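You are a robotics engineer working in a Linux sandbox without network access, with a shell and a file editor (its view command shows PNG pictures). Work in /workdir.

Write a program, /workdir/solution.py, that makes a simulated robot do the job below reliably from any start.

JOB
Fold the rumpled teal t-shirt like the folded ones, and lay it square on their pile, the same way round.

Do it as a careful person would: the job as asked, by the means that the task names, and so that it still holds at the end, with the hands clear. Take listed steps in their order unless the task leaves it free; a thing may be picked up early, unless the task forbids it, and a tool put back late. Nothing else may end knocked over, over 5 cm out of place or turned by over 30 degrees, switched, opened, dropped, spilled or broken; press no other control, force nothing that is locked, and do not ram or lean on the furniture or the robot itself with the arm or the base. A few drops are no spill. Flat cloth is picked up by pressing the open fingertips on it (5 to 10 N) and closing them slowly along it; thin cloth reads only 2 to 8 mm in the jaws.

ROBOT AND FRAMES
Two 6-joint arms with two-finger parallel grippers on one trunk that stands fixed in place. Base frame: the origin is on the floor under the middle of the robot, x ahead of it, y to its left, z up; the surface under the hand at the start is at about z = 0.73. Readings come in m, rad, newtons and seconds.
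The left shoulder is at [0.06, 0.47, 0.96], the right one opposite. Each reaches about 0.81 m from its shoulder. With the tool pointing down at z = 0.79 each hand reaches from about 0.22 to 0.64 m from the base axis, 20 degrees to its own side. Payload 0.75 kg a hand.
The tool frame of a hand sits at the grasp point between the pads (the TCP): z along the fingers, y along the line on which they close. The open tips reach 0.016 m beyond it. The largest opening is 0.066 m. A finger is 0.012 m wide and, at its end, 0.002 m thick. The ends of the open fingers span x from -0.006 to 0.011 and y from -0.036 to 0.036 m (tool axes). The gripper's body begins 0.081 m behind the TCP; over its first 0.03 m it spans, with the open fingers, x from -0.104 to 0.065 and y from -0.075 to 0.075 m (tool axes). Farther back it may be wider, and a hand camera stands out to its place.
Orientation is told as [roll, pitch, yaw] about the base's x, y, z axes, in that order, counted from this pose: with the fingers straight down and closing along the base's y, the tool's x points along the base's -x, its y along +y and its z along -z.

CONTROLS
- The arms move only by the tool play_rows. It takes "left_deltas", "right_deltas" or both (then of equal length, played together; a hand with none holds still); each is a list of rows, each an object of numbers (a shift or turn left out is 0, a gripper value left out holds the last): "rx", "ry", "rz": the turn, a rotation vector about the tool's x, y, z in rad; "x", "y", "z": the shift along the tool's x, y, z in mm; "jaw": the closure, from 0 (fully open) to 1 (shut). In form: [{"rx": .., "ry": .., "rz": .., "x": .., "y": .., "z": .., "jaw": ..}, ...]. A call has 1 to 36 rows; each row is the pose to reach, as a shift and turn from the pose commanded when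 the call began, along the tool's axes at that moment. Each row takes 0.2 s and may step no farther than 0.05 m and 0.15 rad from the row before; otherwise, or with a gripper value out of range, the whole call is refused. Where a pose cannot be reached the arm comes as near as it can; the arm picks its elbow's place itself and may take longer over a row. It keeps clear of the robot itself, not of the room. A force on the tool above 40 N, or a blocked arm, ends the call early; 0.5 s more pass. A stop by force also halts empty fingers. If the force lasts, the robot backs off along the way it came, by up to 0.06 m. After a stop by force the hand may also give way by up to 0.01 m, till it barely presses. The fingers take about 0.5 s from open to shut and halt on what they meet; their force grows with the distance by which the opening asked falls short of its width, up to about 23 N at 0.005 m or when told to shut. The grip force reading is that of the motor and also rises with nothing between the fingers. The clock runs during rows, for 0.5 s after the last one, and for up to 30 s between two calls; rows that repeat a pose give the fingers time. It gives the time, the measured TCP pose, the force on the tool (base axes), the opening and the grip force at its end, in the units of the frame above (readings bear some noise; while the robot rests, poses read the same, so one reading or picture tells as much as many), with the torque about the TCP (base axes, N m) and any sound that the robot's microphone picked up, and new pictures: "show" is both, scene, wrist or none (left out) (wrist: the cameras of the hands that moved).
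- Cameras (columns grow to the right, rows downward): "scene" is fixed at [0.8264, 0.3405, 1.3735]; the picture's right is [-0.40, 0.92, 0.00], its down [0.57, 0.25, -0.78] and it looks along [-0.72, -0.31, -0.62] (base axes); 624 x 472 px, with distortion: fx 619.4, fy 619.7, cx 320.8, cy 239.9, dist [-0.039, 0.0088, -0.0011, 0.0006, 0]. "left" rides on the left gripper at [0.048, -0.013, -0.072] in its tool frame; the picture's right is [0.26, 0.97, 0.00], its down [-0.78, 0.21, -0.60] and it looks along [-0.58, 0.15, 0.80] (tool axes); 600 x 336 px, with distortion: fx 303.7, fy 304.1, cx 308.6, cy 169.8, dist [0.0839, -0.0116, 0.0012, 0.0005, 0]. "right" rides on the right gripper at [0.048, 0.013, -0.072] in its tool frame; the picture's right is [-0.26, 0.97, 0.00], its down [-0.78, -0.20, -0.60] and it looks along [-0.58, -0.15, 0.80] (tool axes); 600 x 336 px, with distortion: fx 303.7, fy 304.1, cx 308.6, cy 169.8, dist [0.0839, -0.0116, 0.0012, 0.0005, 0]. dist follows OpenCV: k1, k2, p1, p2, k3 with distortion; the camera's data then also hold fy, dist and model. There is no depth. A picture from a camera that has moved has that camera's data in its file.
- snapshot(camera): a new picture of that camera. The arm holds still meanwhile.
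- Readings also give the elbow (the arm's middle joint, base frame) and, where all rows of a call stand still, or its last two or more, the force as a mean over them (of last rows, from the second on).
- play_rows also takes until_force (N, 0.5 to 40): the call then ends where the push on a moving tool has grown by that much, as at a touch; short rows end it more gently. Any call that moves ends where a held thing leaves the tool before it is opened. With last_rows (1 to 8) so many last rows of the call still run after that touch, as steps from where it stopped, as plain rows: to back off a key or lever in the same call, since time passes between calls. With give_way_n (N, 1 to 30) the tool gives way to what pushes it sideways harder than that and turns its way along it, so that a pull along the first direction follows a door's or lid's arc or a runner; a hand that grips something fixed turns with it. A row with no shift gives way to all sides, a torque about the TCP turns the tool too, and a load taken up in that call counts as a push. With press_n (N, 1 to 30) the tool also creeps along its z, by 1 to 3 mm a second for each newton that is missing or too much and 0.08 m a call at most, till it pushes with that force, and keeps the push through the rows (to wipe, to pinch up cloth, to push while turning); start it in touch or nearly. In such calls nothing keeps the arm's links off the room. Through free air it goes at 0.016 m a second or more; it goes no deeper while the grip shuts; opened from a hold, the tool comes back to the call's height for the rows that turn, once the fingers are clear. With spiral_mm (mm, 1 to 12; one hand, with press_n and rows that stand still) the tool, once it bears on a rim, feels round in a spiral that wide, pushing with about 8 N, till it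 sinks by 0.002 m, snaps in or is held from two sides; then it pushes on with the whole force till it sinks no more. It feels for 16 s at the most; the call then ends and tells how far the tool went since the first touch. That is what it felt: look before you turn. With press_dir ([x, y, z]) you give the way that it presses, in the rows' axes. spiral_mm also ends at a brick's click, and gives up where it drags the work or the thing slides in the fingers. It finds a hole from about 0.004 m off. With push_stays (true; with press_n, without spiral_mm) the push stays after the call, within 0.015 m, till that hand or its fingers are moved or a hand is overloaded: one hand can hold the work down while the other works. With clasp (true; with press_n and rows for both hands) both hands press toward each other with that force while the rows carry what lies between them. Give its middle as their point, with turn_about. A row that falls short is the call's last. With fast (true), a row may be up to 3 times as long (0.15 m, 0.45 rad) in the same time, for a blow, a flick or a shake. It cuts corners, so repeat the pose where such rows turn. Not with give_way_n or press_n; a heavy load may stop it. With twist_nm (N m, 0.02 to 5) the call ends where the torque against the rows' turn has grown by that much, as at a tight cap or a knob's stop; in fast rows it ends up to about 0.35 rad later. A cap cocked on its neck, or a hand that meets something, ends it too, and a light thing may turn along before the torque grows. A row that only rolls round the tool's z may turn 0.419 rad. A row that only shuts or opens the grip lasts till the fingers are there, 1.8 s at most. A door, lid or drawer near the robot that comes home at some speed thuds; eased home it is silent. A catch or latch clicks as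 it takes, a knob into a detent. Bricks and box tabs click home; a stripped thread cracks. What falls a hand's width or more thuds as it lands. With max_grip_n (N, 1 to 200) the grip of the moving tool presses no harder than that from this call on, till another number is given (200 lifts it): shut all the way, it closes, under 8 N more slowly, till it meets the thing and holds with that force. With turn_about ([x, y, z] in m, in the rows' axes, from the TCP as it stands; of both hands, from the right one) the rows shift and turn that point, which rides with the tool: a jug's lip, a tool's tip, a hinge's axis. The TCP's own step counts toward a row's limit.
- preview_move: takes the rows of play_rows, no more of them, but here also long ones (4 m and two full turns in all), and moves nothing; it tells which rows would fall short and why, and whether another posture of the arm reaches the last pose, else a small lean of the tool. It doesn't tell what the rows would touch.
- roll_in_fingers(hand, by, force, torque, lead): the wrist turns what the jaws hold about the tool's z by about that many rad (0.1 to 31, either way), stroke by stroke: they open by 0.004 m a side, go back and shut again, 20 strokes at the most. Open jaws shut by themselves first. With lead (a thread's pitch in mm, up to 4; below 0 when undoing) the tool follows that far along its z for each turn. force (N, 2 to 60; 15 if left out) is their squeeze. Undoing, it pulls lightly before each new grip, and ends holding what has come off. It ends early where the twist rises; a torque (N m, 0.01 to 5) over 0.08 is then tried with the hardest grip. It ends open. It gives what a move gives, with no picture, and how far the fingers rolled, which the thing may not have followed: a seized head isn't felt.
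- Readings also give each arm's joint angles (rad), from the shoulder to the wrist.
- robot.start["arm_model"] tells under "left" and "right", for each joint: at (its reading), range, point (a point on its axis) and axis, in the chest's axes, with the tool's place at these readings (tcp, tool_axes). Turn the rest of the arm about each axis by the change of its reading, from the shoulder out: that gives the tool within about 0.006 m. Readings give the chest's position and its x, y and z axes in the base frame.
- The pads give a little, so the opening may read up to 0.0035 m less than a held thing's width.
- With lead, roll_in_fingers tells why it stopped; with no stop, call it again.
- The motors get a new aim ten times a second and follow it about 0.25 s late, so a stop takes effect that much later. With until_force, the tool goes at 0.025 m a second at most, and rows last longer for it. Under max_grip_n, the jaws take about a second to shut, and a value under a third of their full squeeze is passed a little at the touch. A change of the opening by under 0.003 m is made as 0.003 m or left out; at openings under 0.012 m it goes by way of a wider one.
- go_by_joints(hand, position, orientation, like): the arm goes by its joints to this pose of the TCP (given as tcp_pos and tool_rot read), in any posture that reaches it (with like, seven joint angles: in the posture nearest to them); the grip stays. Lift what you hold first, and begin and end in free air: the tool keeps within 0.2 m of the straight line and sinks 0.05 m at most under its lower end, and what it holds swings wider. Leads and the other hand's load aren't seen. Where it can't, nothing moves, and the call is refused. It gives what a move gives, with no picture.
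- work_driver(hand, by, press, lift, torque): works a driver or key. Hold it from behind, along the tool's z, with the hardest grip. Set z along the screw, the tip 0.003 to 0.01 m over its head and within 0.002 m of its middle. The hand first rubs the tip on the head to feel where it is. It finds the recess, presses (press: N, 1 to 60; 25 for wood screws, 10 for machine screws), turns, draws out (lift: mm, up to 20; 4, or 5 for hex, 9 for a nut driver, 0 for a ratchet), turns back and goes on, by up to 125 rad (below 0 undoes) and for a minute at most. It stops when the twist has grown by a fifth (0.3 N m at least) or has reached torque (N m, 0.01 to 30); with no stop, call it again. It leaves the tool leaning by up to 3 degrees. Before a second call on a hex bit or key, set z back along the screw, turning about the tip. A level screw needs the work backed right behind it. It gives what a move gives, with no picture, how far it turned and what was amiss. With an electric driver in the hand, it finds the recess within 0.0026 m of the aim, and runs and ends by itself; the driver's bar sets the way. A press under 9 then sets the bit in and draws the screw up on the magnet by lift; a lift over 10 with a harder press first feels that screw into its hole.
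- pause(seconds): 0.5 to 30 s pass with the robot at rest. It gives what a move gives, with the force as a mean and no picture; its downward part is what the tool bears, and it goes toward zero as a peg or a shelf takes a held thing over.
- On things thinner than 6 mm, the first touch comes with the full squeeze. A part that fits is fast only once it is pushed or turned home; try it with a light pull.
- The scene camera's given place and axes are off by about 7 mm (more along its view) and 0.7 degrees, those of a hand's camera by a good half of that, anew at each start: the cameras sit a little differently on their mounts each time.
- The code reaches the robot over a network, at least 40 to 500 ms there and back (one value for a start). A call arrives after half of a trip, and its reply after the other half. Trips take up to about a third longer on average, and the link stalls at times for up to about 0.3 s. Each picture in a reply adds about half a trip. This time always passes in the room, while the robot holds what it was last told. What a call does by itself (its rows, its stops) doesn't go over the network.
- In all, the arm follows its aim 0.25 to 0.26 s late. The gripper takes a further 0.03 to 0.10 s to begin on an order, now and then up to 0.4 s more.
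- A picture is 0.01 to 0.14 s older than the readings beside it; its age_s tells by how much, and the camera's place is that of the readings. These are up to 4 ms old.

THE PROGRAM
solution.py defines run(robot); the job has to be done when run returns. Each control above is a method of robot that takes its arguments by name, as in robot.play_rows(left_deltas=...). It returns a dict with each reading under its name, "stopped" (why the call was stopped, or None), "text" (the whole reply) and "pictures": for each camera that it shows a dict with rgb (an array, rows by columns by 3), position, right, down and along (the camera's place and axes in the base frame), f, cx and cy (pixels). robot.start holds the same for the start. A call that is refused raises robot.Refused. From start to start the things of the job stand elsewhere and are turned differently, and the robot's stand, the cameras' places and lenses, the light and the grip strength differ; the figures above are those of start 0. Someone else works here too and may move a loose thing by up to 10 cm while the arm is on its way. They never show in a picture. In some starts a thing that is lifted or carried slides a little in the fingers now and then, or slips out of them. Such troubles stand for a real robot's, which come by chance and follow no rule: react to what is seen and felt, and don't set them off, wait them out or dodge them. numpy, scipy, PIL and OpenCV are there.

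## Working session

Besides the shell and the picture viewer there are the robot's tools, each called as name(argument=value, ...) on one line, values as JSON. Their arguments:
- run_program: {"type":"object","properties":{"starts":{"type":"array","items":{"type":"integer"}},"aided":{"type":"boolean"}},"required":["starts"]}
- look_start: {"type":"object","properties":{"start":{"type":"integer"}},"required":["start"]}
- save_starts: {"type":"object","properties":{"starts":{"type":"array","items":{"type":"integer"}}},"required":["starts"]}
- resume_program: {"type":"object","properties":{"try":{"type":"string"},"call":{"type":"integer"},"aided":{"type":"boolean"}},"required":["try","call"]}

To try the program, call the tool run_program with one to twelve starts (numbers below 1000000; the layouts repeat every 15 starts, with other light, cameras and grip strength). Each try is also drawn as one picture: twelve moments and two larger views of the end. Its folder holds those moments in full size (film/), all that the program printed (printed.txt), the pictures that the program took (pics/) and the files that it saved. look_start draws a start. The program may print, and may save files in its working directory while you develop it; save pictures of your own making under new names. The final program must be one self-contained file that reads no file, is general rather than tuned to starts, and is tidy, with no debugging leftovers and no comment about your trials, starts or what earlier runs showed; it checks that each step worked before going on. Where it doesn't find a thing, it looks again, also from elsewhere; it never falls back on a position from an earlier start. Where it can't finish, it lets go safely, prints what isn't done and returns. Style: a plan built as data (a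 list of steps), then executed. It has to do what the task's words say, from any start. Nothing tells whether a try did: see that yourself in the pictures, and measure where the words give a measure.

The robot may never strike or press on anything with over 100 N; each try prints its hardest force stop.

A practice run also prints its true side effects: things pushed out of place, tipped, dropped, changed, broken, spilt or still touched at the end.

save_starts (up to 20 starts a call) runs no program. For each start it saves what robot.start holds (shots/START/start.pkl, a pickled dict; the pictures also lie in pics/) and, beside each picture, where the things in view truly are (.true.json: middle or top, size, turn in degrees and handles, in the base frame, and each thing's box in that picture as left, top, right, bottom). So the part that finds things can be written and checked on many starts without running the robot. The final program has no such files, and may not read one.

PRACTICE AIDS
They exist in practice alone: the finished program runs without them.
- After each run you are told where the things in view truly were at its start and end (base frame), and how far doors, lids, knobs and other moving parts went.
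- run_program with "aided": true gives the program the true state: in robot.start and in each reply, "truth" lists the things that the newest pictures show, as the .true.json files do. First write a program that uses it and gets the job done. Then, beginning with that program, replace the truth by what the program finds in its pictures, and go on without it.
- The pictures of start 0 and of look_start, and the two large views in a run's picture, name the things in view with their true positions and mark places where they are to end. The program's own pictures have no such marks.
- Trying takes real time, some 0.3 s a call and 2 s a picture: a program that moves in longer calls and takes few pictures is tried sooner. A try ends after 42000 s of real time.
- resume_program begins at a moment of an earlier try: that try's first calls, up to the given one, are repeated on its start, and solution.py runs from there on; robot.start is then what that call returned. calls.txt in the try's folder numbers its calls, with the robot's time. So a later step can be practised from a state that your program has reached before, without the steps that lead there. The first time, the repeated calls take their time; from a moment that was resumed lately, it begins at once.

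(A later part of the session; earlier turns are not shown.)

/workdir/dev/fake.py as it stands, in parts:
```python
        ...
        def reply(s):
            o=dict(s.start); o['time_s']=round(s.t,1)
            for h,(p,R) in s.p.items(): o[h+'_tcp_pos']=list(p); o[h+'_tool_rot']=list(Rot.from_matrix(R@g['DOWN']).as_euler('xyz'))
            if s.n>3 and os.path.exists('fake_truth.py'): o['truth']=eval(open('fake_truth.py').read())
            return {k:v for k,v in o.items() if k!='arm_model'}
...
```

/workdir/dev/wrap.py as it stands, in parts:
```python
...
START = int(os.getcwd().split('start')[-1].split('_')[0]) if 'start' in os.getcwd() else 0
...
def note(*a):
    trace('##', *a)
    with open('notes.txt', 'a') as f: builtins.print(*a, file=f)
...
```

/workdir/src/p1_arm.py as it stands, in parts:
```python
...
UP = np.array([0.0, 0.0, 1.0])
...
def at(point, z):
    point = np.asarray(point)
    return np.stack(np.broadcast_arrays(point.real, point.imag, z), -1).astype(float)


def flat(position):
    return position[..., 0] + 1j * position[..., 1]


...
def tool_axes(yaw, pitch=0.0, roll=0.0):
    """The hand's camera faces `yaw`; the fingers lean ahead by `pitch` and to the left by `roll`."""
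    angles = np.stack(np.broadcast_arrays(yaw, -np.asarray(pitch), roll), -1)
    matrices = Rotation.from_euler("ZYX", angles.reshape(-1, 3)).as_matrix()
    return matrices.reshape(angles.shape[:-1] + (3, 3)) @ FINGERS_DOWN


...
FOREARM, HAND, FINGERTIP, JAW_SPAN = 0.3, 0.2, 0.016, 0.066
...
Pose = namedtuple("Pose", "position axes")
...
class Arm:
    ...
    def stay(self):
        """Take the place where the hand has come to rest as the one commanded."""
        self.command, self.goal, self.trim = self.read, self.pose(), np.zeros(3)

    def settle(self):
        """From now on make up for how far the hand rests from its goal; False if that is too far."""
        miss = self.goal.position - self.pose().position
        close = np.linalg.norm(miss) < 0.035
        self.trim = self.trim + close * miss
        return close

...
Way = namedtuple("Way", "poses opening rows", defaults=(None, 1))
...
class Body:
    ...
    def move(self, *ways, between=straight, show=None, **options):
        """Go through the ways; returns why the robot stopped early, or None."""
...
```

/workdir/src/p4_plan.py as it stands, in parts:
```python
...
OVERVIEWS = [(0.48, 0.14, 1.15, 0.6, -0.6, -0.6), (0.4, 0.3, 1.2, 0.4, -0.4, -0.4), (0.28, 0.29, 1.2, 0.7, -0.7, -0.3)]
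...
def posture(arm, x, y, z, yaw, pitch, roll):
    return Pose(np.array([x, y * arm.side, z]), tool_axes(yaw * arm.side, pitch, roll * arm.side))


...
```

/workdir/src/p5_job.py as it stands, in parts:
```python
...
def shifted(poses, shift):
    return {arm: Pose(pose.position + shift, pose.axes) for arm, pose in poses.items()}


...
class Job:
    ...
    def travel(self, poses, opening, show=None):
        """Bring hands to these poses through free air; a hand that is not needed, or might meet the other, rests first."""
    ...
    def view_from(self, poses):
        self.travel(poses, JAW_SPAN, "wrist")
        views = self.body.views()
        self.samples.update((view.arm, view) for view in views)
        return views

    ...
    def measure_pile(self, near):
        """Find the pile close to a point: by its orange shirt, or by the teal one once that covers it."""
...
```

```bash
cd /workdir; cat src/p3_find.py; cat dev/h3.py; cat dev/x7.py; cat dev/x9.py; cat dev/mk.sh
```

```text
# ---------------------------------------------------------------- finding things

ROOM_GRID = Grid(0.05 - 0.9j, 1.2 + 0.7j, 0.004)
CLOTH_GRID = Grid(0.08 - 0.7j, 1.0 + 0.6j, 0.002)
CLOTH_Z = TABLE_Z + 0.005

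# The small t-shirt as it lies flat.
HEM_WIDTH, SHIRT_LENGTH, NECK_TO_PRINT, NECK_DEPTH, SHOULDER_DROP = 0.318, 0.43, 0.146, 0.052, 0.02

# A folded shirt: its middle, the direction of its collar, its size and the height of its top.
Folded = namedtuple("Folded", "middle collar width length top")


def some(folded, index):
    """Picks from a Folded that holds many places at once."""
    return folded._replace(middle=np.ravel(folded.middle)[index], collar=np.ravel(folded.collar)[index])


def corners_of(folded):
    return folded.middle + folded.collar * (np.array([1, 1, -1, -1]) * folded.length
                                            + np.array([1j, -1j, -1j, 1j]) * folded.width) / 2


def beyond(folded, points):
    """How far these points lie outside a folded shirt's box."""
    local = (points - folded.middle) / folded.collar
    return np.maximum(np.abs(local.real) - folded.length / 2, np.abs(local.imag) - folded.width / 2)


def mosaic(views, grid, z, *kinds):
    """Blend of the views' layers on a plane, the nearest and steepest counting most; and the views per cell."""
    total, weights, count = 0, 0, 0
    for view in views:
        seen, *layers = view.chart(grid, z, *(getattr(view, kind) for kind in kinds))
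        weight = seen * (0.002 / view.footprint(grid.points)) ** 3
        total, weights, count = total + weight * np.array(layers), weights + weight, count + seen
    return (*(total / (weights + 1e-9)), count)


def find_table(views):
    """How far each cell of ROOM_GRID lies inside the table's edge.

    The table is where the views' grain agrees, and the wood of the same colour that adjoins it.
    """
    textures = np.array([grain(view)[0] for view in views])
    pairs = np.abs(textures).sum(0) ** 2 - (textures ** 2).sum(0)
    agreement = blur(textures.sum(0) ** 2 - (textures ** 2).sum(0), 6) / (blur(pairs, 6) + 1)
    sure = morph(GRAIN_GRID.sample(np.pad(agreement[2:-2, 2:-2], 2), ROOM_GRID.points) > 0.65, cv2.MORPH_OPEN, 6)
    sure = filled(outline_of(morph(sure, cv2.MORPH_ERODE, 3)), ROOM_GRID.shape)
    if sure.sum() * ROOM_GRID.cell ** 2 < 0.06:
        return None
    wood, blueness, count = mosaic(views, ROOM_GRID, TABLE_Z, "wood", "blueness")
    alike = (wood > 0.7) & (count >= 2) & (blueness < np.median(blueness[sure & (wood > 0.7)]) + 0.11)
    _, patches = cv2.connectedComponents(morph(alike | sure, cv2.MORPH_OPEN, 6).astype(np.uint8))
    hull = cv2.convexHull(outline_of(patches == np.bincount(patches[sure]).argmax()))
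    box = filled(cv2.boxPoints(cv2.minAreaRect(hull)).round().astype(np.int32)[:, None], ROOM_GRID.shape)
    return ROOM_GRID.depth(filled(hull, ROOM_GRID.shape) | morph(box, cv2.MORPH_OPEN, 28))


def far_edges(table):
    """The edges of the table that face away from the robot."""
    corners = ROOM_GRID.place_of(cv2.boxPoints(cv2.minAreaRect(outline_of(table > 0)))[:, None])
    middles = (corners + np.roll(corners, 1)) / 2
    return [Wall(point, outward) for point, outward in zip(middles, unit(middles - corners.mean())) if outward.real > 0.3]


def spot_pile(views, table):
    """Roughly where the pile's top shirt lies."""
    orange, _ = mosaic(views, ROOM_GRID, TABLE_Z + 0.04, "orange")
    contour = outline_of(morph((orange > 0.5) & (table > -0.08), cv2.MORPH_OPEN, 6))
    if contour is None or cv2.contourArea(contour) * ROOM_GRID.cell ** 2 < 0.01:
        return None
    return ROOM_GRID.points[filled(contour, ROOM_GRID.shape)].mean()


def evenly(points):
    """An outline anticlockwise, smoothed, with a point every 2 mm."""
    if np.sum(points.conj() * np.roll(points, -1)).imag < 0:
        points = points[::-1]
    points = sum(np.roll(points, k) for k in (-1, 0, 1)) / 3
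    arc = np.r_[0, np.cumsum(np.abs(np.roll(points, -1) - points))]
    return np.interp(np.arange(0, arc[-1], 0.002), arc, np.r_[points, points[:1]])


def fit_rectangle(points):
    """Middle, long direction, width and length of the box that most of an outline follows."""
    ways = np.exp(1j * np.radians(np.arange(0, 180, 0.5)))
    local = points * ways.conj()[:, None]
    low, high = (np.percentile([local.real, local.imag], share, axis=2) for share in (8, 92))
    size = high - low
    off = np.minimum(np.abs([local.real, local.imag] - low[..., None]), np.abs([local.real, local.imag] - high[..., None]))
    best = np.argmin(np.where(size[0] >= size[1], np.minimum(off.min(0) ** 2, 0.008 ** 2).sum(1), np.inf))
    return complex(*(low + high)[:, best] / 2) * ways[best], ways[best], size[1, best], size[0, best]


def find_pile(views, near):
    """The pile's top shirt, from views that see it from different sides."""
    grid = Grid(near - 0.22 - 0.22j, near + 0.22 + 0.22j, 0.002)

    def agreement(z):
        charts = [view.chart(grid, z, view.orange) for view in views]
        count, hits = sum(seen for seen, _ in charts), sum(seen * orange for seen, orange in charts)
        return ((hits > count - 0.5) & (count >= 2)).sum() / (((hits > 0.5) & (count >= 2)).sum() + 1)

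    z = max(TABLE_Z + np.arange(0.01, 0.12, 0.004), key=agreement)
    orange, shade, count = mosaic(views, grid, z, "orange", "shade")
    mask = morph(orange > 0.6, cv2.MORPH_OPEN, 2)
    contour = outline_of(mask)
    if contour is None or len(contour) < 200 or (grid.sample(count, grid.place_of(contour)) < 1).mean() > 0.03:
        return None
    outline = evenly(grid.place_of(contour))
    middle, way, width, length = fit_rectangle(outline)
    inside = morph(mask, cv2.MORPH_ERODE, 3)
    lines = np.abs(blur(shade, 0.8) - blur(shade, 2.5))
    local = (grid.points - middle) / way
    ends = [lines[inside & (np.abs(local.imag) < 0.06) & (np.abs(sign * local.real - length / 2 + 0.035) < 0.03)].mean()
            for sign in (1, -1)]
    if not (0.12 < width < length < 0.3 and max(ends) > 1.3 * min(ends)):
        return None
    way = way if ends[0] > ends[1] else -way
    along = ((outline - middle) / way).real
    return Folded(middle + way * (along.max() - length / 2) / 2, way, width, along.max() + length / 2, z + 0.011)


class Cloth:
    """The teal shirt as it lies: its outline, and the print if that shows."""

    def __init__(self, views, z=CLOTH_Z):
        grid, self.z = CLOTH_GRID, z
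        teal, yellow, shade, count = mosaic(views, grid, z, "teal", "yellow", "shade")
        body = morph(teal > 0.7, cv2.MORPH_OPEN, 1)
        emblem = (yellow > 0.5) & morph(body, cv2.MORPH_CLOSE, 22)
        contour = outline_of(morph(body | emblem | (teal + yellow > 0.7) & morph(emblem, cv2.MORPH_DILATE, 2),
                                   cv2.MORPH_CLOSE, 1))
        self.mask = filled(contour, grid.shape)
        self.area = self.mask.sum() * grid.cell ** 2
        self.whole = self.area > 0.008 and (count[morph(self.mask, cv2.MORPH_DILATE, 3)] == 0).sum() < 25
        if self.area == 0:
            return
        self.middle = grid.points[self.mask].mean()
        self.depth = grid.depth(self.mask)
        self.outline = evenly(grid.place_of(contour))
        self.plain = plain = morph(self.mask & ~morph(emblem, cv2.MORPH_DILATE, 2), cv2.MORPH_ERODE, 2)
        self.creases = plain * (blur(shade * plain, 3) / (blur(plain, 3) + 1e-3)
                                - blur(shade * plain, 0.7) / (blur(plain, 0.7) + 1e-3))
        disc = morph(emblem & self.mask, cv2.MORPH_OPEN, 8)
        self.emblem = grid.points[disc].mean() if disc.sum() * grid.cell ** 2 > 0.0012 else None

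    def inside(self, points):
        return CLOTH_GRID.sample(self.depth, points)

    def has_moved(self, views):
        """Whether these views show bare table where the cloth lay."""
        wood, yellow, _ = mosaic(views, CLOTH_GRID, self.z, "wood", "yellow")
        return morph((wood > 0.8) & (yellow < 0.2) & (self.depth > 0.01) & self.plain, cv2.MORPH_OPEN, 3).sum() > 80

    def tips(self, inset):
        """Two points just inside the ends of the cloth's longest extent."""
        spans = np.abs(self.outline[:, None] - self.outline)
        cells = CLOTH_GRID.points[self.mask]
        return [tip + inset * unit(cells[np.abs(cells - tip) < 0.04].mean() - tip)
                for tip in self.outline[list(np.unravel_index(spans.argmax(), spans.shape))]]

    def corners(self, span=15):
        """Indices of the outline's outward corners, and the angles it turns by there."""
        line = self.outline
        bend = np.angle((np.roll(line, -span) - line) / (line - np.roll(line, span)))
        peak = np.max([np.roll(bend, k) for k in range(-span // 2, span // 2 + 1)], 0)
        found = np.flatnonzero((bend == peak) & (bend > 0.7))
        return found, bend[found]

    def hem(self):
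        """The stretch of the outline, corner to corner, that is the hem; None if it does not show."""
        line, best = self.outline, (1.0, None)
        corners, _ = self.corners()
        for first in corners:
            for last in corners:
                edge = np.roll(line, -first)[:(last - first) % len(line) + 1]
                chord = edge[-1] - edge[0]
                if not -0.045 < abs(chord) - HEM_WIDTH < 0.03:
                    continue
                way = unit(chord)
                bow = np.abs(((edge - edge[0]) / way).imag).max()
                behind = edge[0] + chord * np.linspace(0.1, 0.9, 17)[:, None] + 1j * way * np.linspace(0.025, 0.12, 8)
                sides = [np.roll(line, -index)[step * 25] - line[index] for index, step in ((first, -1), (last, 1))]
                skew = max(abs(np.angle(side / (1j * way))) for side in sides)
                stitches = CLOTH_GRID.sample(self.creases, edge[10:-10, None] + 1j * way * np.arange(0.012, 0.03, 0.001))
                doubt = (((abs(chord) - HEM_WIDTH) / 0.06) ** 2 + (bow / 0.04) ** 2 + (skew / 0.9) ** 2
                         + 5 * (self.inside(behind) < 0).mean() + 0.5 * (stitches.mean(0).max() < 0.008))
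                if doubt < best[0]:
                    best = (doubt, edge)
        return best[1]

    def reach(self, points, way, limit=0.4):
        """How far the cloth goes on from each of these points in one direction."""
        steps = np.arange(0, limit, 0.001)
        outside = self.inside(np.asarray(points)[..., None] + np.asarray(way)[..., None] * steps) < 0
        return np.where(outside.any(-1), steps[outside.argmax(-1)], limit)

    def ends(self, way, offset, inset):
        """The points just inside the ends of a halved shirt, on a line beside its print, at which it has all layers."""
        start, depth = self.emblem + 1j * way * offset, self.reach(self.emblem, -way)
        below, above = self.reach(start, np.array([-way, way]))
        below = np.clip(below, depth - 0.01, depth + 0.01)
        above = min(above, NECK_TO_PRINT - SHOULDER_DROP, SHIRT_LENGTH + 0.01 - NECK_TO_PRINT - depth - below)
        return start + way * np.array([inset - below, above - inset])

    def folded(self, top):
        """The shirt's box where it lies folded with the print on top, else None."""
        middle, way, width, length = fit_rectangle(self.outline)
        if self.emblem is None or length > 0.3 or self.area < 0.8 * width * length:
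            return None
        way = max((way * 1j ** k for k in range(4)), key=lambda way: ((middle - self.emblem) / way).real)
        local = (self.outline - middle) / way
        crest, neck = np.percentile(local.real, 8), local.real[np.abs(local.imag) < 0.07].max()
        right, left = np.percentile(local.imag, (8, 92))
        return Folded(middle + way * complex(crest + neck, right + left) / 2, way, left - right, neck - crest, top)

    def neck(self, way):
        """The middle of the neck opening, from the collar's seam that curves roughly this way from the print."""
        rise, aside, tilt, curve = (part.ravel() for part in np.meshgrid(
            np.arange(-0.024, 0.017, 0.002), np.arange(-0.05, 0.0505, 0.002), np.linspace(-0.36, 0.36, 7), (13, 17, 21)))
        across, axis = np.linspace(-0.046, 0.046, 31)[:, None], way * np.exp(1j * tilt)
        lowest = self.emblem + way * (NECK_TO_PRINT - NECK_DEPTH + rise + 1j * aside)
        seam = np.clip(CLOTH_GRID.sample(self.creases, lowest + axis * (curve * across ** 2 + 1j * across)), -0.03, 0.06)
        best = np.argmax(seam.mean(0) - 3 * aside ** 2 - 0.03 * tilt ** 2)
        return lowest[best] + way * self.reach(lowest[best] + 1j * way * np.linspace(-0.065, 0.065, 27), way, 0.075).max()

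    def front(self, length):
        """The shirt's frame where it lies face up, spread out and about so long, else None."""
        if self.emblem is None:
            return None
        ways = np.exp(1j * np.radians(np.arange(0, 360, 2.0)))[:, None]
        starts = self.emblem + 1j * ways * np.linspace(-0.05, 0.05, 11)
        above, below = self.reach(starts, ways), self.reach(starts, -ways)
        misfit = np.abs(above - NECK_TO_PRINT).mean(1) + np.abs(below - length + NECK_TO_PRINT).mean(1) + 3 * below.std(1)
        if misfit.min() > 0.08:
            return None
        front = Front(self, self.neck(ways[misfit.argmin(), 0]), ways[misfit.argmin(), 0])
        return front if -0.04 < front.length - length < 0.03 and min(map(front.half_width, (1, -1))) > 0.125 else None


class Front:
    """A shirt lying face up, whole or halved. Its frame has the lower edge at 0, x toward the neck and y to the left."""

    def __init__(self, cloth, neck, way):
        across = np.linspace(-0.11, 0.11, 23)
        for _ in range(3):
            depths = NECK_TO_PRINT + cloth.reach(neck + way * (1j * across - NECK_TO_PRINT), -way)
            slant, self.length = np.polyfit(across, depths, 1)
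            way = way * unit(1 + 1j * slant)
        self.cloth, self.neck, self.way, self.bow = cloth, neck, way, np.abs(depths - self.length).max()

    def place(self, local):
        return self.neck + self.way * (local - self.length)

    def half_width(self, side):
        """How far one side lies from the neck's line, just below the sleeve."""
        rows = self.length - np.linspace(0.185, 0.21, 6)
        return np.median(self.cloth.reach(self.place(np.maximum(rows, 0.02)), side * 1j * self.way))
# slides: fingertip in the board's frame at hover, touch and end
exec(open('/workdir/dev/f0.py').read())
import re
for r in runs(sys.argv[1]):
    log,arms,views=load(r); print(r[-3:])
    def thing(name,i,step):
        while 0<=i<len(log):
            t=[t for t in log[i].get('truth',[]) if name in t['name']]
            if t and log[i].get('pictures'): return complex(*t[0]['centre'][:2]),1j*np.exp(1j*np.radians(t[0]['yaw']))
            i+=step
    for n,i in enumerate(map(int,re.findall(r'\[(\d+)\] slide',open(r+'/notes.txt').read()))):
        if r[-3:]=='107' and 2<n<17: continue
        j=next(k for k in range(i,len(log)) if log[k].get('pictures'))
        for a in arms:
            zs=[log[k]['goal'][a.name][0][2] for k in range(i,j)]
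            low=[k for k,z in zip(range(i,j),zs) if z<0.78]
            if low: break
        b0,b1,o0,o1=thing('board',i-1,-1),thing('board',j,1),thing('orange',i-1,-1),thing('orange',j,1)
        if not b1 or not o1: continue
        s=''
        for k in low:
            a.take_reading(log[k]); p=a.pose(); e=np.array([(-0.006,0,0.016),(0.011,0,0.016)])@p.axes.T+p.position; e=e[e[:,2].argmin()]
            b=b1 if k==low[-1] else b0; l=(flat(e)-b[0])/b[1]; s+=' (%4.0f %4.0f %3.0f)'%(l.real*1e3,l.imag*1e3,(e[2]-0.738)*1e3)
        f=lambda z:'%4.0f %4.0f'%(z.real*1e3,z.imag*1e3); g=lambda z:'%5.2f %5.2f'%(z.real,z.imag)
        way=flat(log[low[-1]]['goal'][a.name][0]-log[low[-2]]['goal'][a.name][0])/b0[1]
        print('%3d'%i,a.name[0],s,'| way',f(way),'| board',f((b1[0]-b0[0])/b0[1]),'%3.0f'%np.degrees(np.angle(b1[1]/b0[1])),'| shirt',f((o0[0]-b0[0])/b0[1]),'>',f((o1[0]-b1[0])/b1[1]),'%3.0f'%np.degrees(np.angle(o1[1]/b1[1])),'| z',g(flat(p.axes[:,2])/b0[1]),'x',g(flat(p.axes[:,0])/b0[1]),'F',log[low[-1]][a.name+'_ft_force'])
plain_run, plain_print = run, print
def instrument(robot):
    global PLAN, print
    def print(*a): note(*a)
    def wrap(name, before=None, after=None):
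        inner = getattr(Job, name)
        def outer(job, *a, **k):
            old = robot.tag
            if before: before(job, *a, **k)
            try: return inner(job, *a, **k)
            finally:
                if after: after(job, *a, **k)
                robot.tag = old
        setattr(Job, name, outer)
    def tag(t): return lambda job, *a, **k: setattr(robot, 'tag', t)
    def looked(job):
        if job.cloth is not None: note(f'  [{len(robot.log)-1}] {(time.time()-T0)/60:.0f}min', seen(job))
        save(job, robot)
        if time.time()-T0 > LIMIT*60: raise TimeoutError
    def made(job, r): robot.arms = job.arms; JOB.append(job); RESTORE and restore(job); SETUP(job)
    wrap('__init__', after=made); wrap('look', tag('look'), looked); wrap('survey', tag('survey'))
    wrap('measure_pile', tag('pile'), lambda job, near: job.pile and note('    pile', np.round(job.pile.middle, 3), round(np.degrees(np.angle(job.pile.collar))), rigid(robot)))
    wrap('perform', lambda job, move, *a, **k: note(f'    cost {move.effort:.1f}+{move.drawback:.1f}', np.round([move.holds[0].middle, move.holds[-1].middle], 2), np.degrees(np.angle([move.holds[0].line, move.holds[-1].line])).round()))
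    wrap('slide', lambda job, points, end: note(f'    [{len(robot.log)}] slide', np.round((points[0]-job.pile.middle)/job.pile.collar, 3), np.round((points[1]-points[0])/job.pile.collar, 3), '->', np.round(end.middle, 3), round(np.degrees(np.angle(end.collar)))))
    wrap('pinch', after=lambda job, poses, o: note('    grip', [a.width for a in poses]))
    wrap('let_go', lambda job, arms, *a: note('    held', [a.width for a in arms]))
    wrap('pull_taut', after=lambda job, *a: note('    span', round(np.linalg.norm(np.subtract(*[a.goal.position + FINGERTIP * a.goal.axes[:, 2] for a in job.arms])), 3)))
    for step in PLAN: wrap(step.act.__name__, tag(step.act.__name__))
    PLAN = [s._replace(act=getattr(Job, s.act.__name__), name=s.act.__name__) for s in PLAN]
LIMIT = 115; JOB = []; RESTORE = True; SETUP = lambda job: None
def run(robot):
    robot = Logged(robot); instrument(robot); vary()
    try: plain_run(robot)
    except TimeoutError: note('TIME')
    except Exception: note(traceback.format_exc()[-900:]); plain_print('CRASH')
    finally:
        save(JOB[0], robot); note(teal_truth(robot), rigid(robot))
    plain_print(' '.join(l.strip()[:12] for l in open('notes.txt') if l[0] not in ' {' or 'setback' in l))
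def run(robot):
    robot = Logged(robot); instrument(robot); job = Job(robot); inner = robot.play_rows
    def play(**k):
        if robot.tag in SCENE: k['show'] = 'both' if k.get('show') else 'scene'
        return inner(**k)
    robot.play_rows = play
    try: script(job, robot)
    except Exception: note(traceback.format_exc()[-700:])
    finally: save(job, robot); note(teal_truth(robot), rigid(robot))
    plain_print(open('notes.txt').read()[-2500:])
#!/bin/bash
cd /workdir; cat src/p*.py dev/wrap.py "${@/#/dev/}" > solution.py
```

```bash
cd /workdir; cat src/p2_view.py; cat dev/f0.py; cat dev/h4.py; cat dev/wrap.py; cat dev/y.py
```

```text
# ---------------------------------------------------------------- pictures

def blur(image, sigma):
    return cv2.GaussianBlur(np.asarray(image, np.float32), (0, 0), sigma)


def morph(mask, operation, radius):
    disc = cv2.getStructuringElement(cv2.MORPH_ELLIPSE, (2 * radius + 1,) * 2)
    return cv2.morphologyEx(mask.astype(np.uint8), operation, disc) > 0


def outline_of(mask):
    """The pixels round the largest patch of a mask, or None."""
    contours = cv2.findContours(mask.astype(np.uint8), cv2.RETR_EXTERNAL, cv2.CHAIN_APPROX_NONE)[0]
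    return max(contours, key=cv2.contourArea) if contours else None


def filled(contour, shape):
    mask = np.zeros(shape, np.uint8)
    return mask > 0 if contour is None else cv2.drawContours(mask, [contour], 0, 1, -1) > 0


class Grid:
    """A regular grid over a horizontal plane: rows run along x, columns along y."""

    def __init__(self, low, high, cell):
        self.low, self.cell = low, cell
        self.points = np.arange(low.real, high.real, cell)[:, None] + 1j * np.arange(low.imag, high.imag, cell)
        self.shape = self.points.shape

    def place_of(self, contour):
        return self.low + self.cell * (contour[:, 0, 1] + 1j * contour[:, 0, 0])

    def sample(self, image, points):
        """The image's values at these points, interpolated."""
        index = (np.asarray(points) - self.low) / self.cell
        row, column = np.clip(index.real, 0, self.shape[0] - 1.001), np.clip(index.imag, 0, self.shape[1] - 1.001)
        i, j, u, v = row.astype(int), column.astype(int), row % 1, column % 1
        return ((1 - u) * ((1 - v) * image[i, j] + v * image[i, j + 1])
                + u * ((1 - v) * image[i + 1, j] + v * image[i + 1, j + 1]))

    def depth(self, mask):
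        """How far each cell lies inside the mask; negative outside."""
        inner, outer = (cv2.distanceTransform(part.astype(np.uint8), cv2.DIST_L2, 5) for part in (mask, ~mask))
        return self.cell * np.where(mask, inner - 0.5, 0.5 - outer)


class View:
    """A hand camera's picture, the kinds of surface in it, and the camera's true place."""

    def __init__(self, arm, picture):
        self.arm, self.rgb = arm, picture["rgb"]
        self.lens = np.array([[picture["f"], 0, picture["cx"]], [0, picture["fy"], picture["cy"]], [0, 0, 1]])
        self.distortion = np.asarray(picture["dist"], float)
        self.read = Pose(np.asarray(picture["position"], float),
                         np.stack([picture["right"], picture["down"], picture["along"]], 1))
        self.mount = Pose(arm.read.axes.T @ (self.read.position - arm.read.position), arm.read.axes.T @ self.read.axes)
        self.slope = arm.error_slope(arm.angles, self.read.position)
        self.twist = self.slope @ arm.errors
        red, green, blue = np.moveaxis(blur(self.rgb, 0.8) + 4, -1, 0)
        redness, blueness = np.log(red / green), np.log(blue / green)
        self.blueness = blueness
        self.shade = np.log(self.rgb.sum(-1, dtype=np.float32) + 10)
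        self.teal = (redness < -0.22) & (blueness < 0.3 * -redness) & (green > 45)
        self.light = (red + green + blue) / np.percentile(red + green + blue, 85)
        self.hidden = morph(morph(~self.teal & (self.light < 0.42), cv2.MORPH_OPEN, 3), cv2.MORPH_DILATE, 4)
        if arm.fingers is not None and arm.width > JAW_SPAN - 0.004:
            self.hidden |= arm.fingers
        self.wood = (blueness < -0.24) & (blueness > -0.8) & (np.abs(redness + 0.6 * blueness) < 0.13)
        self.yellow = (blueness < -0.15) & (redness > -0.22) & (redness < 0.02 - 0.15 * blueness)
        self.orange = (redness > 0.33) & (redness > -1.3 * blueness) & (blueness < -0.05)

    def camera(self):
        return Pose(self.read.position + self.twist[:3], turn(self.twist[3:]) @ self.read.axes)

    def pixels_of(self, ray):
        x, y = (ray[..., k] / np.maximum(ray[..., 2], 1e-3) for k in (0, 1))
        k1, k2, p1, p2, k3 = self.distortion
        r = np.minimum(x * x + y * y, 2.5)
        gain = 1 + r * (k1 + r * (k2 + r * k3))
        bent = np.stack([x * gain + 2 * p1 * x * y + p2 * (r + 2 * x * x),
                         y * gain + 2 * p2 * x * y + p1 * (r + 2 * y * y)], -1)
        return np.where((r < 2.5)[..., None], bent * self.lens.diagonal()[:2] + self.lens[:2, 2], -9).astype(np.float32)

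    def chart(self, grid, z, *images):
        """Where the plane at this height is in sight, then each image as it lies on that plane."""
        pixels = self.pixels_of(self.rays_to(grid.points, z))
        layers = [cv2.remap(np.asarray(image, np.float32), pixels, None, cv2.INTER_LINEAR)
                  for image in (~self.hidden, *images)]
        return [layers[0] > 0.99] + layers[1:]

    def footprint(self, points):
        """The length of table that one pixel covers at these points."""
        origin = self.camera().position
        height = origin[2] - TABLE_Z
        return (np.abs(points - flat(origin)) ** 2 + height ** 2) / (height * self.lens[0, 0])

    def drift(self, points):
        """How these charted points of the table move as the camera shifts and turns."""
        ray = at(points, TABLE_Z) - self.camera().position
        moves = [axis + 0 * ray for axis in np.eye(3)] + [np.cross(axis, ray) for axis in np.eye(3)]
        return np.stack([move[:, :2] - ray[:, :2] * move[:, 2:] / ray[:, 2:] for move in moves], -1)

    def rays_to(self, points, z=TABLE_Z):
        origin, axes = self.camera()
        return (at(points, z) - origin) @ axes

    def points_of(self, rays):
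        origin, axes = self.camera()
        rays = rays @ axes.T
        return flat(origin + rays * (TABLE_Z - origin[2]) / rays[:, 2:])


def mask_fingers(arm, views):
    """The open fingers are what is dark in nearly every picture of a hand's camera."""
    own = [view for view in views if view.arm is arm]
    dark = np.percentile([view.light for view in own], 70, axis=0) < 0.6
    arm.fingers = morph(morph(dark, cv2.MORPH_OPEN, 3), cv2.MORPH_DILATE, 4)
    for view in own:
        view.hidden |= arm.fingers


# ---------------------------------------------------------------- calibration

GRAIN_GRID = Grid(0.14 - 0.6j, 0.955 + 0.455j, 0.002)
PATCH = 24

# Patches of the table in one view: their numbers, the rays to them, and how sharply each is fixed.
Ties = namedtuple("Ties", "view patches rays weights")


def grain(view):
    """The table's fine texture, charted and of even contrast, and where it is known."""
    bare = morph(morph(view.wood, cv2.MORPH_CLOSE, 2), cv2.MORPH_ERODE, 5)
    seen, shade, bare = view.chart(GRAIN_GRID, TABLE_Z, view.shade, bare)
    known = (seen & (bare > 0.99) & (view.footprint(GRAIN_GRID.points) < 0.005)).astype(np.float32)

    def mean(image, sigma):
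        return blur(image * known, sigma) / (blur(known, sigma) + 1e-3)

    detail = mean(shade, 0.8) - mean(shade, 4)
    return np.clip(detail / np.sqrt(mean(detail ** 2, 8) + 1e-6), -2, 2) * known, known


def search_grain(view, pattern, covered):
    """Shift and turn a view on the table to where its grain best fits the pattern."""
    texture, known = grain(view)
    middle = np.argwhere(known).mean(0)
    spectra = [np.fft.rfft2(image) for image in (pattern, covered)]
    fits = []
    for degrees in np.arange(-10.5, 10.6, 1.5):
        warp = cv2.getRotationMatrix2D(tuple(middle[::-1]), degrees, 1)
        match, overlap = (np.roll(np.fft.irfft2(spectrum * np.fft.rfft2(cv2.warpAffine(image, warp, known.shape[::-1])).conj(),
                                                known.shape), (35, 35), (0, 1))[:71, :71]
                          for spectrum, image in zip(spectra, (texture, known)))
        score = match / np.sqrt(np.abs(overlap) + 1000)
        fits.append((score.max(), np.radians(degrees), np.unravel_index(score.argmax(), score.shape)))
    _, angle, (rows, columns) = max(fits)
    pivot = GRAIN_GRID.low + GRAIN_GRID.cell * complex(*middle)
    shift = (flat(view.camera().position) - pivot) * (np.exp(1j * angle) - 1)
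    view.twist = view.twist + np.r_[at(shift + GRAIN_GRID.cell * complex(rows - 35, columns - 35), 0.0), angle * UP]


def tie_grain(view, pattern, covered, scales):
    """Settle a view on the pattern, coarse to fine; None where the two do not agree."""
    for scale in scales:
        texture, known = grain(view)
        texture, wanted = blur(texture, scale), blur(pattern, scale)
        shared = morph(known * covered, cv2.MORPH_ERODE, 2)
        if shared.sum() < 2000:
            return None
        gradient = np.stack(np.gradient((texture + wanted) / 2, GRAIN_GRID.cell), -1)[shared]
        slope = np.einsum("ni,nia->na", gradient, view.drift(GRAIN_GRID.points[shared]))
        misfit = (texture - wanted)[shared]
        trust = 1 / (1 + 2 * misfit ** 2)
        damping = np.diag([3e5] * 3 + [3e4] * 3)
        view.twist = view.twist + 1.5 * np.linalg.solve(slope.T * trust @ slope + damping, slope.T * trust @ misfit)
    if np.corrcoef(texture[shared], wanted[shared])[0, 1] < 0.6:
        return None
    cells = np.argwhere(shared) // PATCH
    patches, index = np.unique(cells[:, 0] * 100 + cells[:, 1], return_inverse=True)
    weights = np.zeros((len(patches), 2, 2))
    np.add.at(weights, index, gradient[:, :, None] * gradient[:, None, :] * trust[:, None, None] / 30)
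    middles = GRAIN_GRID.low + GRAIN_GRID.cell * PATCH * (patches // 100 + 1j * (patches % 100) + 0.5 + 0.5j)
    return Ties(view, patches, view.rays_to(middles), weights)


def fit_errors(arms, ties):
    """Find the errors of the arms with which all views put each patch in the same place.

    Returns the views that agree with the result.
    """
    patches, size = np.unique(np.concatenate([tie.patches for tie in ties])), len(ERROR_SIZES)
    prior = np.diag(np.tile(ERROR_SIZES, len(arms)) ** -2.0)
    trust = np.ones(len(ties))
    for _ in range(20):
        errors = np.concatenate([arm.errors for arm in arms])
        terms, total = [], np.zeros((len(patches), 2, 2)) + np.eye(2)
        mean_place, mean_slope = np.zeros((len(patches), 2)), np.zeros((len(patches), 2, len(errors)))
        for tie, share in zip(ties, trust):
            view, index = tie.view, np.searchsorted(patches, tie.patches)
            view.twist = view.slope @ view.arm.errors
            points = view.points_of(tie.rays)
            place, slope = at(points, 0.0)[:, :2], np.zeros((len(points), 2, len(errors)))
            first = size * arms.index(view.arm)
            slope[..., first:first + size] = view.drift(points) @ view.slope
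            weights = share * (tie.weights + 1e4 * np.eye(2))
            total[index] += weights
            mean_place[index] += np.einsum("nij,nj->ni", weights, place)
            mean_slope[index] += weights @ slope
            terms.append((index, place, slope, weights))
        total -= np.eye(2)
        mean_place, mean_slope = np.linalg.solve(total, mean_place[..., None])[..., 0], np.linalg.solve(total, mean_slope)
        normal, pull, misfits = prior.copy(), prior @ errors, []
        for index, place, slope, weights in terms:
            miss, slope = place - mean_place[index], slope - mean_slope[index]
            normal += np.einsum("nia,nib->ab", slope, weights @ slope)
            pull += np.einsum("nia,nij,nj->a", slope, weights, miss)
            misfits.append(np.sqrt(np.mean(miss ** 2)))
        for arm, part in zip(arms, np.split(errors - np.linalg.solve(normal, pull), len(arms))):
            arm.errors = part
        trust = 1 / (1 + (np.array(misfits) / max(1.5 * np.median(misfits), 0.001)) ** 2) ** 2
    return [tie.view for tie, misfit in zip(ties, misfits) if misfit < 0.004]


def calibrate(arms, views):
    """Set the arms' errors from overlapping views of the table; returns the views that bear them out."""
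    areas = {view: grain(view)[1].sum() for view in views}
    views = sorted((view for view in views if areas[view] > 3000), key=areas.get, reverse=True)
    if len(views) < 4:
        return []
    total, count = grain(views[0])
    ties = {views[0]: None}
    for view in views[1:] * 2:
        if view not in ties:
            view.twist = view.slope @ view.arm.errors
            pattern = total / np.sqrt(np.maximum(count * (count + 1) / 2, 1))
            search_grain(view, pattern, (count > 0).astype(np.float32))
            if tie_grain(view, pattern, count > 0, (2, 1.5, 1.2, 1, 0.7, 0.7)):
                ties[view] = grain(view)
                total, count = total + ties[view][0], count + ties[view][1]
    agreeing = list(ties)
    for _ in range(3):
        charts = {view: grain(view) for view in agreeing}
        total, count = (sum(chart[k] for chart in charts.values()) for k in (0, 1))
        found = []
        for view in views:
            texture, known = charts.get(view, (0, 0))
            found.append(tie_grain(view, (total - texture) / np.maximum(count - known, 1), count > known, (1.2, 0.8, 0.7)))
        found = [tie for tie in found if tie]
        if len(found) < 4:
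            return []
        agreeing = fit_errors(arms, found)
        for view in views:
            view.twist = view.slope @ view.arm.errors
        if len(agreeing) < 4:
            return []
    return agreeing
import sys,pickle,time,glob,os
exec(''.join(open(f).read() for f in sorted(glob.glob('/workdir/src/p*.py'))))
np.set_printoptions(precision=3,suppress=True,linewidth=170)
MEAN=[np.mean([pickle.load(open(f,'rb'))[k] for f in glob.glob('/workdir/dev/err_*.pkl')],0)*(np.arange(17)<11) for k in (0,1)]
def runs(pre): return sorted(glob.glob('/workdir/runs/'+pre+'*'),key=lambda r:(r[:17],int(r.split('start')[1].split('_')[0])))
def load(run):
    log=pickle.load(open(run+'/log.pkl','rb')); arms=[Arm('left',1),Arm('right',-1)]
    f=f"/workdir/dev/err_{run.split('start')[1].split('_')[0]}.pkl"; E=pickle.load(open(f,'rb')) if os.path.exists(f) else MEAN
    for a,e in zip(arms,E): a.errors=e.copy()
    if os.path.exists(run+'/state.pkl'):
        S=pickle.load(open(run+'/state.pkl','rb'))
        for a,e,f in zip(arms,S['errors'],S['fingers']): a.errors=e; a.fingers=f
    def views(*idx):
        out=[]
        for i in idx:
            o=log[i]
            for a in arms:
                if a.name in (o.get('pictures') or {}):
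                    j=i
                    while a.name+'_tcp_pos' not in log[j]: j-=1
                    a.take_reading(log[j]); v=View(a,o['pictures'][a.name]); v.r,v.g,v.b=np.moveaxis(v.rgb,-1,0); out.append(v)
        return out
    return log,arms,views
class Tile:
    def __init__(s,views,c,half,z=0.735,n=500,label=''):
        for v in views: v.r,v.g,v.b=np.moveaxis(v.rgb,-1,0)
        s.g=Grid(c-half*(1+1j),c+half*(1+1j),2*half/n); s.n=n
        s.im=np.ascontiguousarray(np.stack(mosaic(views,s.g,z,'b','g','r')[:3],-1)[:n,:n][::-1,::-1].astype(np.uint8)); s.text(label)
    def text(s,t,row=0): cv2.putText(s.im,t,(5,18+18*row),0,0.55,(255,255,255),2)
    def px(s,p): i=(p-s.g.low)/s.g.cell; return (int(round(s.n-1-i.imag)),int(round(s.n-1-i.real)))
    def dot(s,p,col=(0,0,255),r=3):
        for q in np.atleast_1d(p): cv2.circle(s.im,s.px(q),r,col,-1)
    def line(s,P,col=(0,0,255),closed=False): cv2.polylines(s.im,[np.array([s.px(p) for p in P])],closed,col,1)
def sheet(tiles,w=3,name='a'):
    t=[getattr(x,'im',x) for x in tiles]
    while len(t)%w: t.append(t[0]*0)
    cv2.imwrite(f'/workdir/viz/{name}.png',np.vstack([np.hstack(t[i:i+w]) for i in range(0,len(t),w)]))
def teal(o):
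    t=[t for t in o.get('truth',[]) if 'teal' in t['name']]; return t[0] if t else None
def box(F): return F.middle+F.collar*(np.array([1,1,-1,-1])*F.length/2+1j*np.array([1,-1,-1,1])*F.width/2)
def state(run): return pickle.load(open(run+'/state.pkl','rb'))
# close views of the pile charted on the board's plane: RUN:call+call ...
exec(open('/workdir/dev/f0.py').read())
T=[]
for spec in sys.argv[1:]:
    r,calls=spec.split(':'); log,arms,views=load(runs(r)[0]); calls=list(map(int,calls.split('+')))
    for i in calls:
        t=[t for o in log[i::-1] for t in o.get('truth',[]) if 'board' in t['name']][0]; c=complex(*t['centre'][:2])
        V=views(i)
        for v in V: v.hidden&=False
        T.append(Tile(V,c,0.19,0.738,330,f'{r[-3:]} {i}'))
sheet(T,6)


# ==== development wrapper
import os, pickle, time, builtins
np.set_printoptions(precision=3, suppress=True, linewidth=160)
START = int(os.getcwd().split('start')[-1].split('_')[0]) if 'start' in os.getcwd() else 0
T0 = time.time()
def trace(*a):
    with open('trace.txt', 'a') as f: builtins.print(*a, file=f)
class Logged:
    def __init__(s, robot):
        s.r, s.start, s.Refused, s.log, s.tag, s.arms = robot, robot.start, robot.Refused, [dict(robot.start, tag='start')], '', ()
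    def play_rows(s, **k):
        o = s.r.play_rows(**k); n = len(k.get('left_deltas') or k.get('right_deltas'))
        s.log.append(dict(o, tag=s.tag, goal={a.name: tuple(a.goal) for a in s.arms}))
        extra = [f'{k}:{v}' for k, v in o.items() if not any(k.endswith(e) for e in ('_tcp_pos','_tool_rot','_force',' force','_moment','_width',' angles','_elbow','z of','position','axes','truth','pictures','text','time_s','goal','tag')) and v is not None]
        trace(f"[{len(s.log)-1}] {s.tag} n={n} t={o.get('time_s')} real={time.time()-T0:.0f}", *[f"{a.name[0]}:{a.goal.position} e={(np.array(o[a.name+'_tcp_pos'])-a.command.position)*1000} F={o[a.name+'_ft_force']} w={o[a.name+'_gripper_width']}" for a in s.arms if a.name+'_deltas' in k], *extra, *[x for x in o.get('pictures') or {}])
        return o
    def go_by_joints(s, **k):
        o = s.r.go_by_joints(**k); s.log.append(dict(o, tag=s.tag)); h = k['hand']
        trace(f"[{len(s.log)-1}] joints t={o.get('time_s')} e={(np.array(o[h+'_tcp_pos'])-k['position'])*1000}")
        return o
def save(job, robot):
    pickle.dump(robot.log, open('log.pkl', 'wb'))
    pickle.dump(dict(errors=[a.errors for a in job.arms], fingers=[a.fingers for a in job.arms], table=job.table, pile=job.pile and tuple(job.pile), home=job.home and tuple(job.home)), open('state.pkl', 'wb'))
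import glob, traceback
def begin(robot):
    robot = Logged(robot); job = Job(robot); robot.arms = job.arms
    return robot, job
def restore(job):
    old = sorted(glob.glob(f'/workdir/runs/*_start{START}/state.pkl'))
    if not old: return False
    S = pickle.load(open(old[0], 'rb')); job.table = S['table']; job.pile = job.home = Folded(*S.get('home', S['pile']))
    for a, e, f in zip(job.arms, S['errors'], S['fingers']): a.errors, a.fingers, a.walls = e, f, far_edges(job.table); a.stay()
    return True
def seen(job):
    c, f, p = job.cloth, job.front, job.package
    s = f'A {c.area:.3f}' + ('' if c.whole else ' part') + (' hem' if job.hem is not None else '')
    for n, f in (('flat', f), ('half', job.half)):
        if f: s += f' {n} L {f.length:.3f} hw {f.half_width(1):.3f} {f.half_width(-1):.3f} bow {f.bow:.3f} emb {((c.emblem-f.neck)/f.way).imag:.3f} over {((f.cloth.outline-f.neck)/f.way).real.max():.3f}'
    if p: s += f' pkg {p.width:.3f}x{p.length:.3f} out {beyond(p, c.outline).max():.3f}'
    if p and job.on_pile: s += f' off {np.round((p.middle-job.pile.middle)/job.pile.collar, 3)} {np.angle(p.collar/job.pile.collar):.2f}'
    return s
def note(*a):
    trace('##', *a)
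    with open('notes.txt', 'a') as f: builtins.print(*a, file=f)
def rigid(robot):
    tr = {x['name']: x for o in robot.log for x in o.get('truth', [])}
    return ' '.join(f"{k.split()[-2 if 'shirt' in k else -1][0]}{tr[k]['centre'][:2]}{tr[k]['yaw']:.0f}" for k in ('linen board', 'folded orange t-shirt') if k in tr)
def teal_truth(robot):
    for o in robot.log[::-1]:
        for t in o.get('truth', []):
            if 'teal' in t['name']: return {k: t[k] for k in ('centre', 'corners', 'top_z', 'neck') if k in t}
def vary(): pass
```

```bash
cd /workdir; python dev/h3.py 030 2>&1 | cut -c1-230; sed -n 298,308p src/p5_job.py
```

```text
105
 48 r  ( -19  107   2) ( -14   98   1) ( -72  161  -9) | way  -74   88 | board   -1    1   1 | shirt   -5   -5 >   -4   -9  -1 | z  0.52 -0.56 x -0.66  0.22 F [18.3, 2.8, 7.6]
 56 r  ( -16  105   1) (  -9   95  -0) ( -62  163  -8) | way  -93  119 | board  -19   25   3 | shirt   -4   -9 >   -4  -19   0 | z  0.50 -0.53 x  0.03  0.80 F [17.3, 1.8, 9.9]
 64 r  (  16   95  -1) (  21   83  -0) (  10  157  -9) | way  -20  149 | board   -2   29   1 | shirt   -4  -19 >   -3  -24  -1 | z  0.51 -0.51 x -0.66  0.28 F [19.7, -3.2, 10.6]
 72 r  (  23   89   4) (  27   78   1) (  42   77  -1) | way  -38  164 | board  -24  132  11 | shirt   -3  -24 >   -3  -27  -4 | z  0.48 -0.49 x -0.77  0.17 F [12.8, 3.5, 13.5]
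 80 r  (-104   90  10) (-105   80  -0) ( -98   56  -0) | way   -3 -168 | board   18 -103  21 | shirt   -3  -27 >    0  -39   4 | z  0.22 -0.53 x -0.90  0.20 F [-12.5, -2.1, 13.9]
 88 r  (  91   79   9) (  94   69  10) (  98   69  -1) | way   16  167 | board   39  111  21 | shirt    0  -39 >   -2  -45   0 | z  0.22 -0.57 x -0.56 -0.74 F [12.8, 6.0, 13.3]
 96 r  (  30   68   4) (  31   56   1) (  30   52  -1) | way    3   98 | board    5   80   2 | shirt   -2  -45 >   -3  -54  -1 | z -0.18 -0.58 x -0.91 -0.21 F [11.3, 8.0, 12.7]
107
 37 r  (-108  103   4) (-110   95   3) (-174  231  -9) | way  -70  153 | board   -0   -1   0 | shirt   -5   -5 >   -3   -8   3 | z -0.57 -0.49 x -0.00  0.81 F [0.5, -18.9, 16.8]
 45 r  (-112   95   8) (-111   88   6) (-140  235  -9) | way  -31  165 | board   -0   -1   0 | shirt   -3   -8 >   -3   -8   3 | z -0.48 -0.53 x -0.01  0.80 F [-5.1, -21.6, 17.3]
 53 r  (-109   96   6) (-110   91   5) (-137  240  -9) | way  -29  165 | board    0    0   0 | shirt   -3   -8 >   -3   -9   4 | z -0.48 -0.52 x -0.00  0.80 F [-5.9, -17.4, 14.5]
179 r  (-112   87   8) (-110   81   5) (-167  223  -9) | way  -59  157 | board    0    0   0 | shirt   -0  -13 >   -0  -13   5 | z -0.57 -0.51 x  0.13  0.71 F [-0.9, -16.9, 17.3]
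187 r  (-113   84   9) (-111   78   5) (-121  109  -1) | way  -15  167 | board  -51   89 -21 | shirt   -0  -13 >   -0  -14   5 | z -0.37 -0.54 x  0.01  0.81 F [-4.6, -12.1, 14.7]
195 r  ( -81   86   9) ( -81   83   9) ( -73  151  -8) | way    9  168 | board    1   -4   0 | shirt   -0  -14 >    1  -14   6 | z -0.05 -0.62 x -0.81 -0.43 F [8.5, 8.8, 3.0]
109
 36 r  (-111  102   2) (-105   87   2) (-104   87   2) | way -108  129 | board -103  104  -6 | shirt   -6   -4 >   -4   -6   1 | z  0.06 -0.53 x -0.88 -0.42 F [13.4, 2.3, 14.9]
 44 r  (-110   98   6) (-105   88   2) ( -99   85   1) | way  -23  166 | board  -61  121 -23 | shirt   -4   -6 >   -3  -11   4 | z  0.08 -0.59 x  0.82 -0.42 F [3.0, -9.8, 16.3]
 52 r  (-112   87   5) (-113   81   2) (-117   91   2) | way  -31  165 | board  -62  105 -23 | shirt   -3  -11 >   -2  -12   5 | z  0.10 -0.57 x -0.84  0.39 F [-2.5, -16.4, 13.5]
 60 l  (-111   88   4) (-110   78   1) (-202  -14   1) | way  -47   66 | board   45   60 -23 | shirt   -2  -12 >  -77  -65  20 | z  0.07 -0.56 x -0.86 -0.45 F [8.7, -14.5, 10.5]
 70 l  ( -81  142   3) ( -80  133   0) ( -32   51  -0) | way  115   -5 | board   45   60 -23 | shirt  -51   30 >  -68  -84  24 | z  0.25 -0.73 x -0.20  0.60 F [-12.6, 11.3, 13.9]
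 82 l  (-148  118  10) (-151  109   1) ( -96   35   0) | way  128   38 | board   45   60 -23 | shirt  -51    9 >    8  -37   7 | z -0.05 -0.59 x -0.83 -0.42 F [-19.5, 13.7, 13.3]
110
 37 r  ( -99  102   5) ( -99   95   0) (-103  102   0) | way    3  168 | board  -55  114 -29 | shirt   -5   -5 >   -5   -5   1 | z -0.23 -0.52 x -0.93 -0.15 F [-4.5, -12.5, 12.5]
 47 r  ( -38  108   7) ( -35   99   1) ( -36  106   0) | way  -17  132 | board  -23  115  -7 | shirt   -5   -5 >   -5   -6   1 | z  0.22 -0.53 x -0.91  0.20 F [-10.1, -16.0, 13.8]
 55 l  (-110  105  -0) (-104   96   4) ( -87   84  -2) | way   40   48 | board   11   33  -7 | shirt   -5   -6 >   -1  -11   2 | z  0.40 -0.58 x -0.59  0.42 F [-14.7, 12.9, 12.5]
 65 l  (-100  103   9) ( -99   93  -0) ( -87   65  -1) | way   -4  -45 | board   -1   -9   6 | shirt   -1  -11 >    2  -20   8 | z  0.55 -0.46 x -0.80 -0.04 F [-6.7, 12.7, 12.2]
 75 l  (-112   80   8) (-104   69   6) ( -86   63  -1) | way   39  127 | board    2   92 -15 | shirt    2  -20 >    7  -25   9 | z  0.37 -0.56 x -0.73  0.32 F [-12.0, 3.8, 13.4]
113
 36 l  (-107  101  -0) (-107   91  -1) (-100   70  -1) | way  112  101 | board  -10   13  -3 | shirt   -5   -5 >   -6   -8   4 | z  0.06 -0.70 x -0.76  0.43 F [3.4, -6.6, 7.9]
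 46 l  (-111   87  19) (-114   76   8) ( -99  180  -9) | way   29  130 | board    0   -1   0 | shirt   -6   -8 >   -3   -9   5 | z -0.11 -0.78 x -0.54  0.57 F [0.0, -22.4, 9.3]
 56 l  (-111   87   3) (-111   76   1) (-112   73  -1) | way   62  117 | board    0    0   0 | shirt   -3   -9 >   -1  -10   5 | z -0.08 -0.76 x -0.04  0.65 F [0.6, -2.0, 5.7]
 66 l  (-109   82  14) (-110   77   0) (-110   72  -2) | way   62  117 | board    0    0   0 | shirt   -1  -10 >   -0  -11   5 | z -0.07 -0.77 x -0.03  0.63 F [-0.2, 0.2, 7.3]
 76 l  (-110   83  11) (-108   76  -0) (-108   74  -2) | way   47  125 | board    0    0   0 | shirt   -0  -11 >    1  -12   5 | z -0.09 -0.76 x -0.03  0.64 F [-3.6, 7.6, 9.2]
 86 r  (-108   88   2) (-109   80  -0) (-106   84   0) | way   68   70 | board   46   41 -11 | shirt    1  -12 >    0  -13   6 | z -0.12 -0.54 x -0.64  0.68 F [-13.0, -16.4, 14.6]
 94 l  ( -75   88  13) ( -72   76   8) ( -55   62  -1) | way   25  131 | board  -10  107 -14 | shirt    0  -13 >    3  -20   6 | z  0.29 -0.61 x -0.83  0.22 F [4.6, -16.1, 12.5]
115
 36 r  ( -77  101   7) ( -77   91   0) ( -78   93   1) | way  -87  144 | board  -84  125  -5 | shirt   -5   -4 >   -4   -8   3 | z  0.02 -0.51 x -0.89 -0.39 F [-5.0, -16.4, 14.6]
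 44 l  (-110   96   3) (-111   84  -1) ( -88   63  -2) | way   43  162 | board  -19  120 -28 | shirt   -4   -8 >   -4  -13   7 | z  0.19 -0.66 x -0.59  0.51 F [4.0, -17.3, 13.7]
 82 l  (-117   86   3) (-113   78  -0) (-100   59  -1) | way   25 -166 | board   45  -88  27 | shirt   -4  -13 >   -3  -16  10 | z  0.43 -0.49 x -0.86  0.02 F [-5.7, 19.5, 15.0]
 92 r  ( -89   81   4) ( -90   73   1) ( -90   73  -0) | way  117 -121 | board  117 -114   0 | shirt   -3  -16 >   -3  -16  11 | z  0.15 -0.47 x -0.95  0.17 F [2.2, 12.8, 14.4]

    def pinch_effort(self, first, second, leans=ROUGH):
        return np.min([effort(self.arms, [hold], leans) for hold in pinches(first, second)], 0)

    def takes(self, first, second, leans=FINE):
        """The ways of pinching two points that are not much harder than the easiest."""
        holds = pinches(first, second)
        efforts = [effort(self.arms, [hold], leans) for hold in holds]
        return [hold for hold, own in zip(holds, efforts) if own < min(efforts) + 4]

    # -------------------------------------------------------- steps with the shirt
```

```bash
cd /workdir; cp -r src src_s5; cat > dev/y.py <<'E'
SCENE = ()
def script(job, robot):
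    body, arm = job.body, job.arms[1]
    job.view_from({a: posture(a, *OVERVIEWS[-1]) for a in job.arms})
    job.measure_pile(job.pile.middle)
    for shift, twist, force in ((0.05j, 0.0, 12), (-0.04j, -0.3, 20)):
        pile = job.pile
        pitch = 0.0 if START != 105 else 0.5
        yaw = np.angle(pile.middle - flat(arm.shoulder))
        def pose(p, a): 
            axes = tool_axes(yaw + a, pitch); return {arm: Pose(at(p, pile.top + 0.004 * pitch) - FINGERTIP * axes[:, 2], axes)}
        first, last = pose(pile.middle, 0), pose(pile.middle + pile.collar * shift, twist)
        job.travel(shifted(first, 0.1 * UP), JAW_SPAN)
        body.move(Way(shifted(first, 0.015 * UP), rows=6)); arm.settle(); body.move(Way(first, rows=2))
        note(body.move(Way(first, rows=4), Way(last, rows=6), Way(last), press_n=force, press_dir=(-arm.command.axes[2]).tolist()), arm.pose().position, body.reply['right_ft_force'])
        rest = {arm: arm.pose()}
        body.move(Way(shifted(rest, 0.03 * UP)), Way(shifted(rest, 0.12 * UP), rows=2)); arm.stay(); job.pile_moved = True
        job.measure_pile(pile.middle + pile.collar * shift)
E
bash dev/mk.sh x7.py x9.py y.py
```

```text
(no output)
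```

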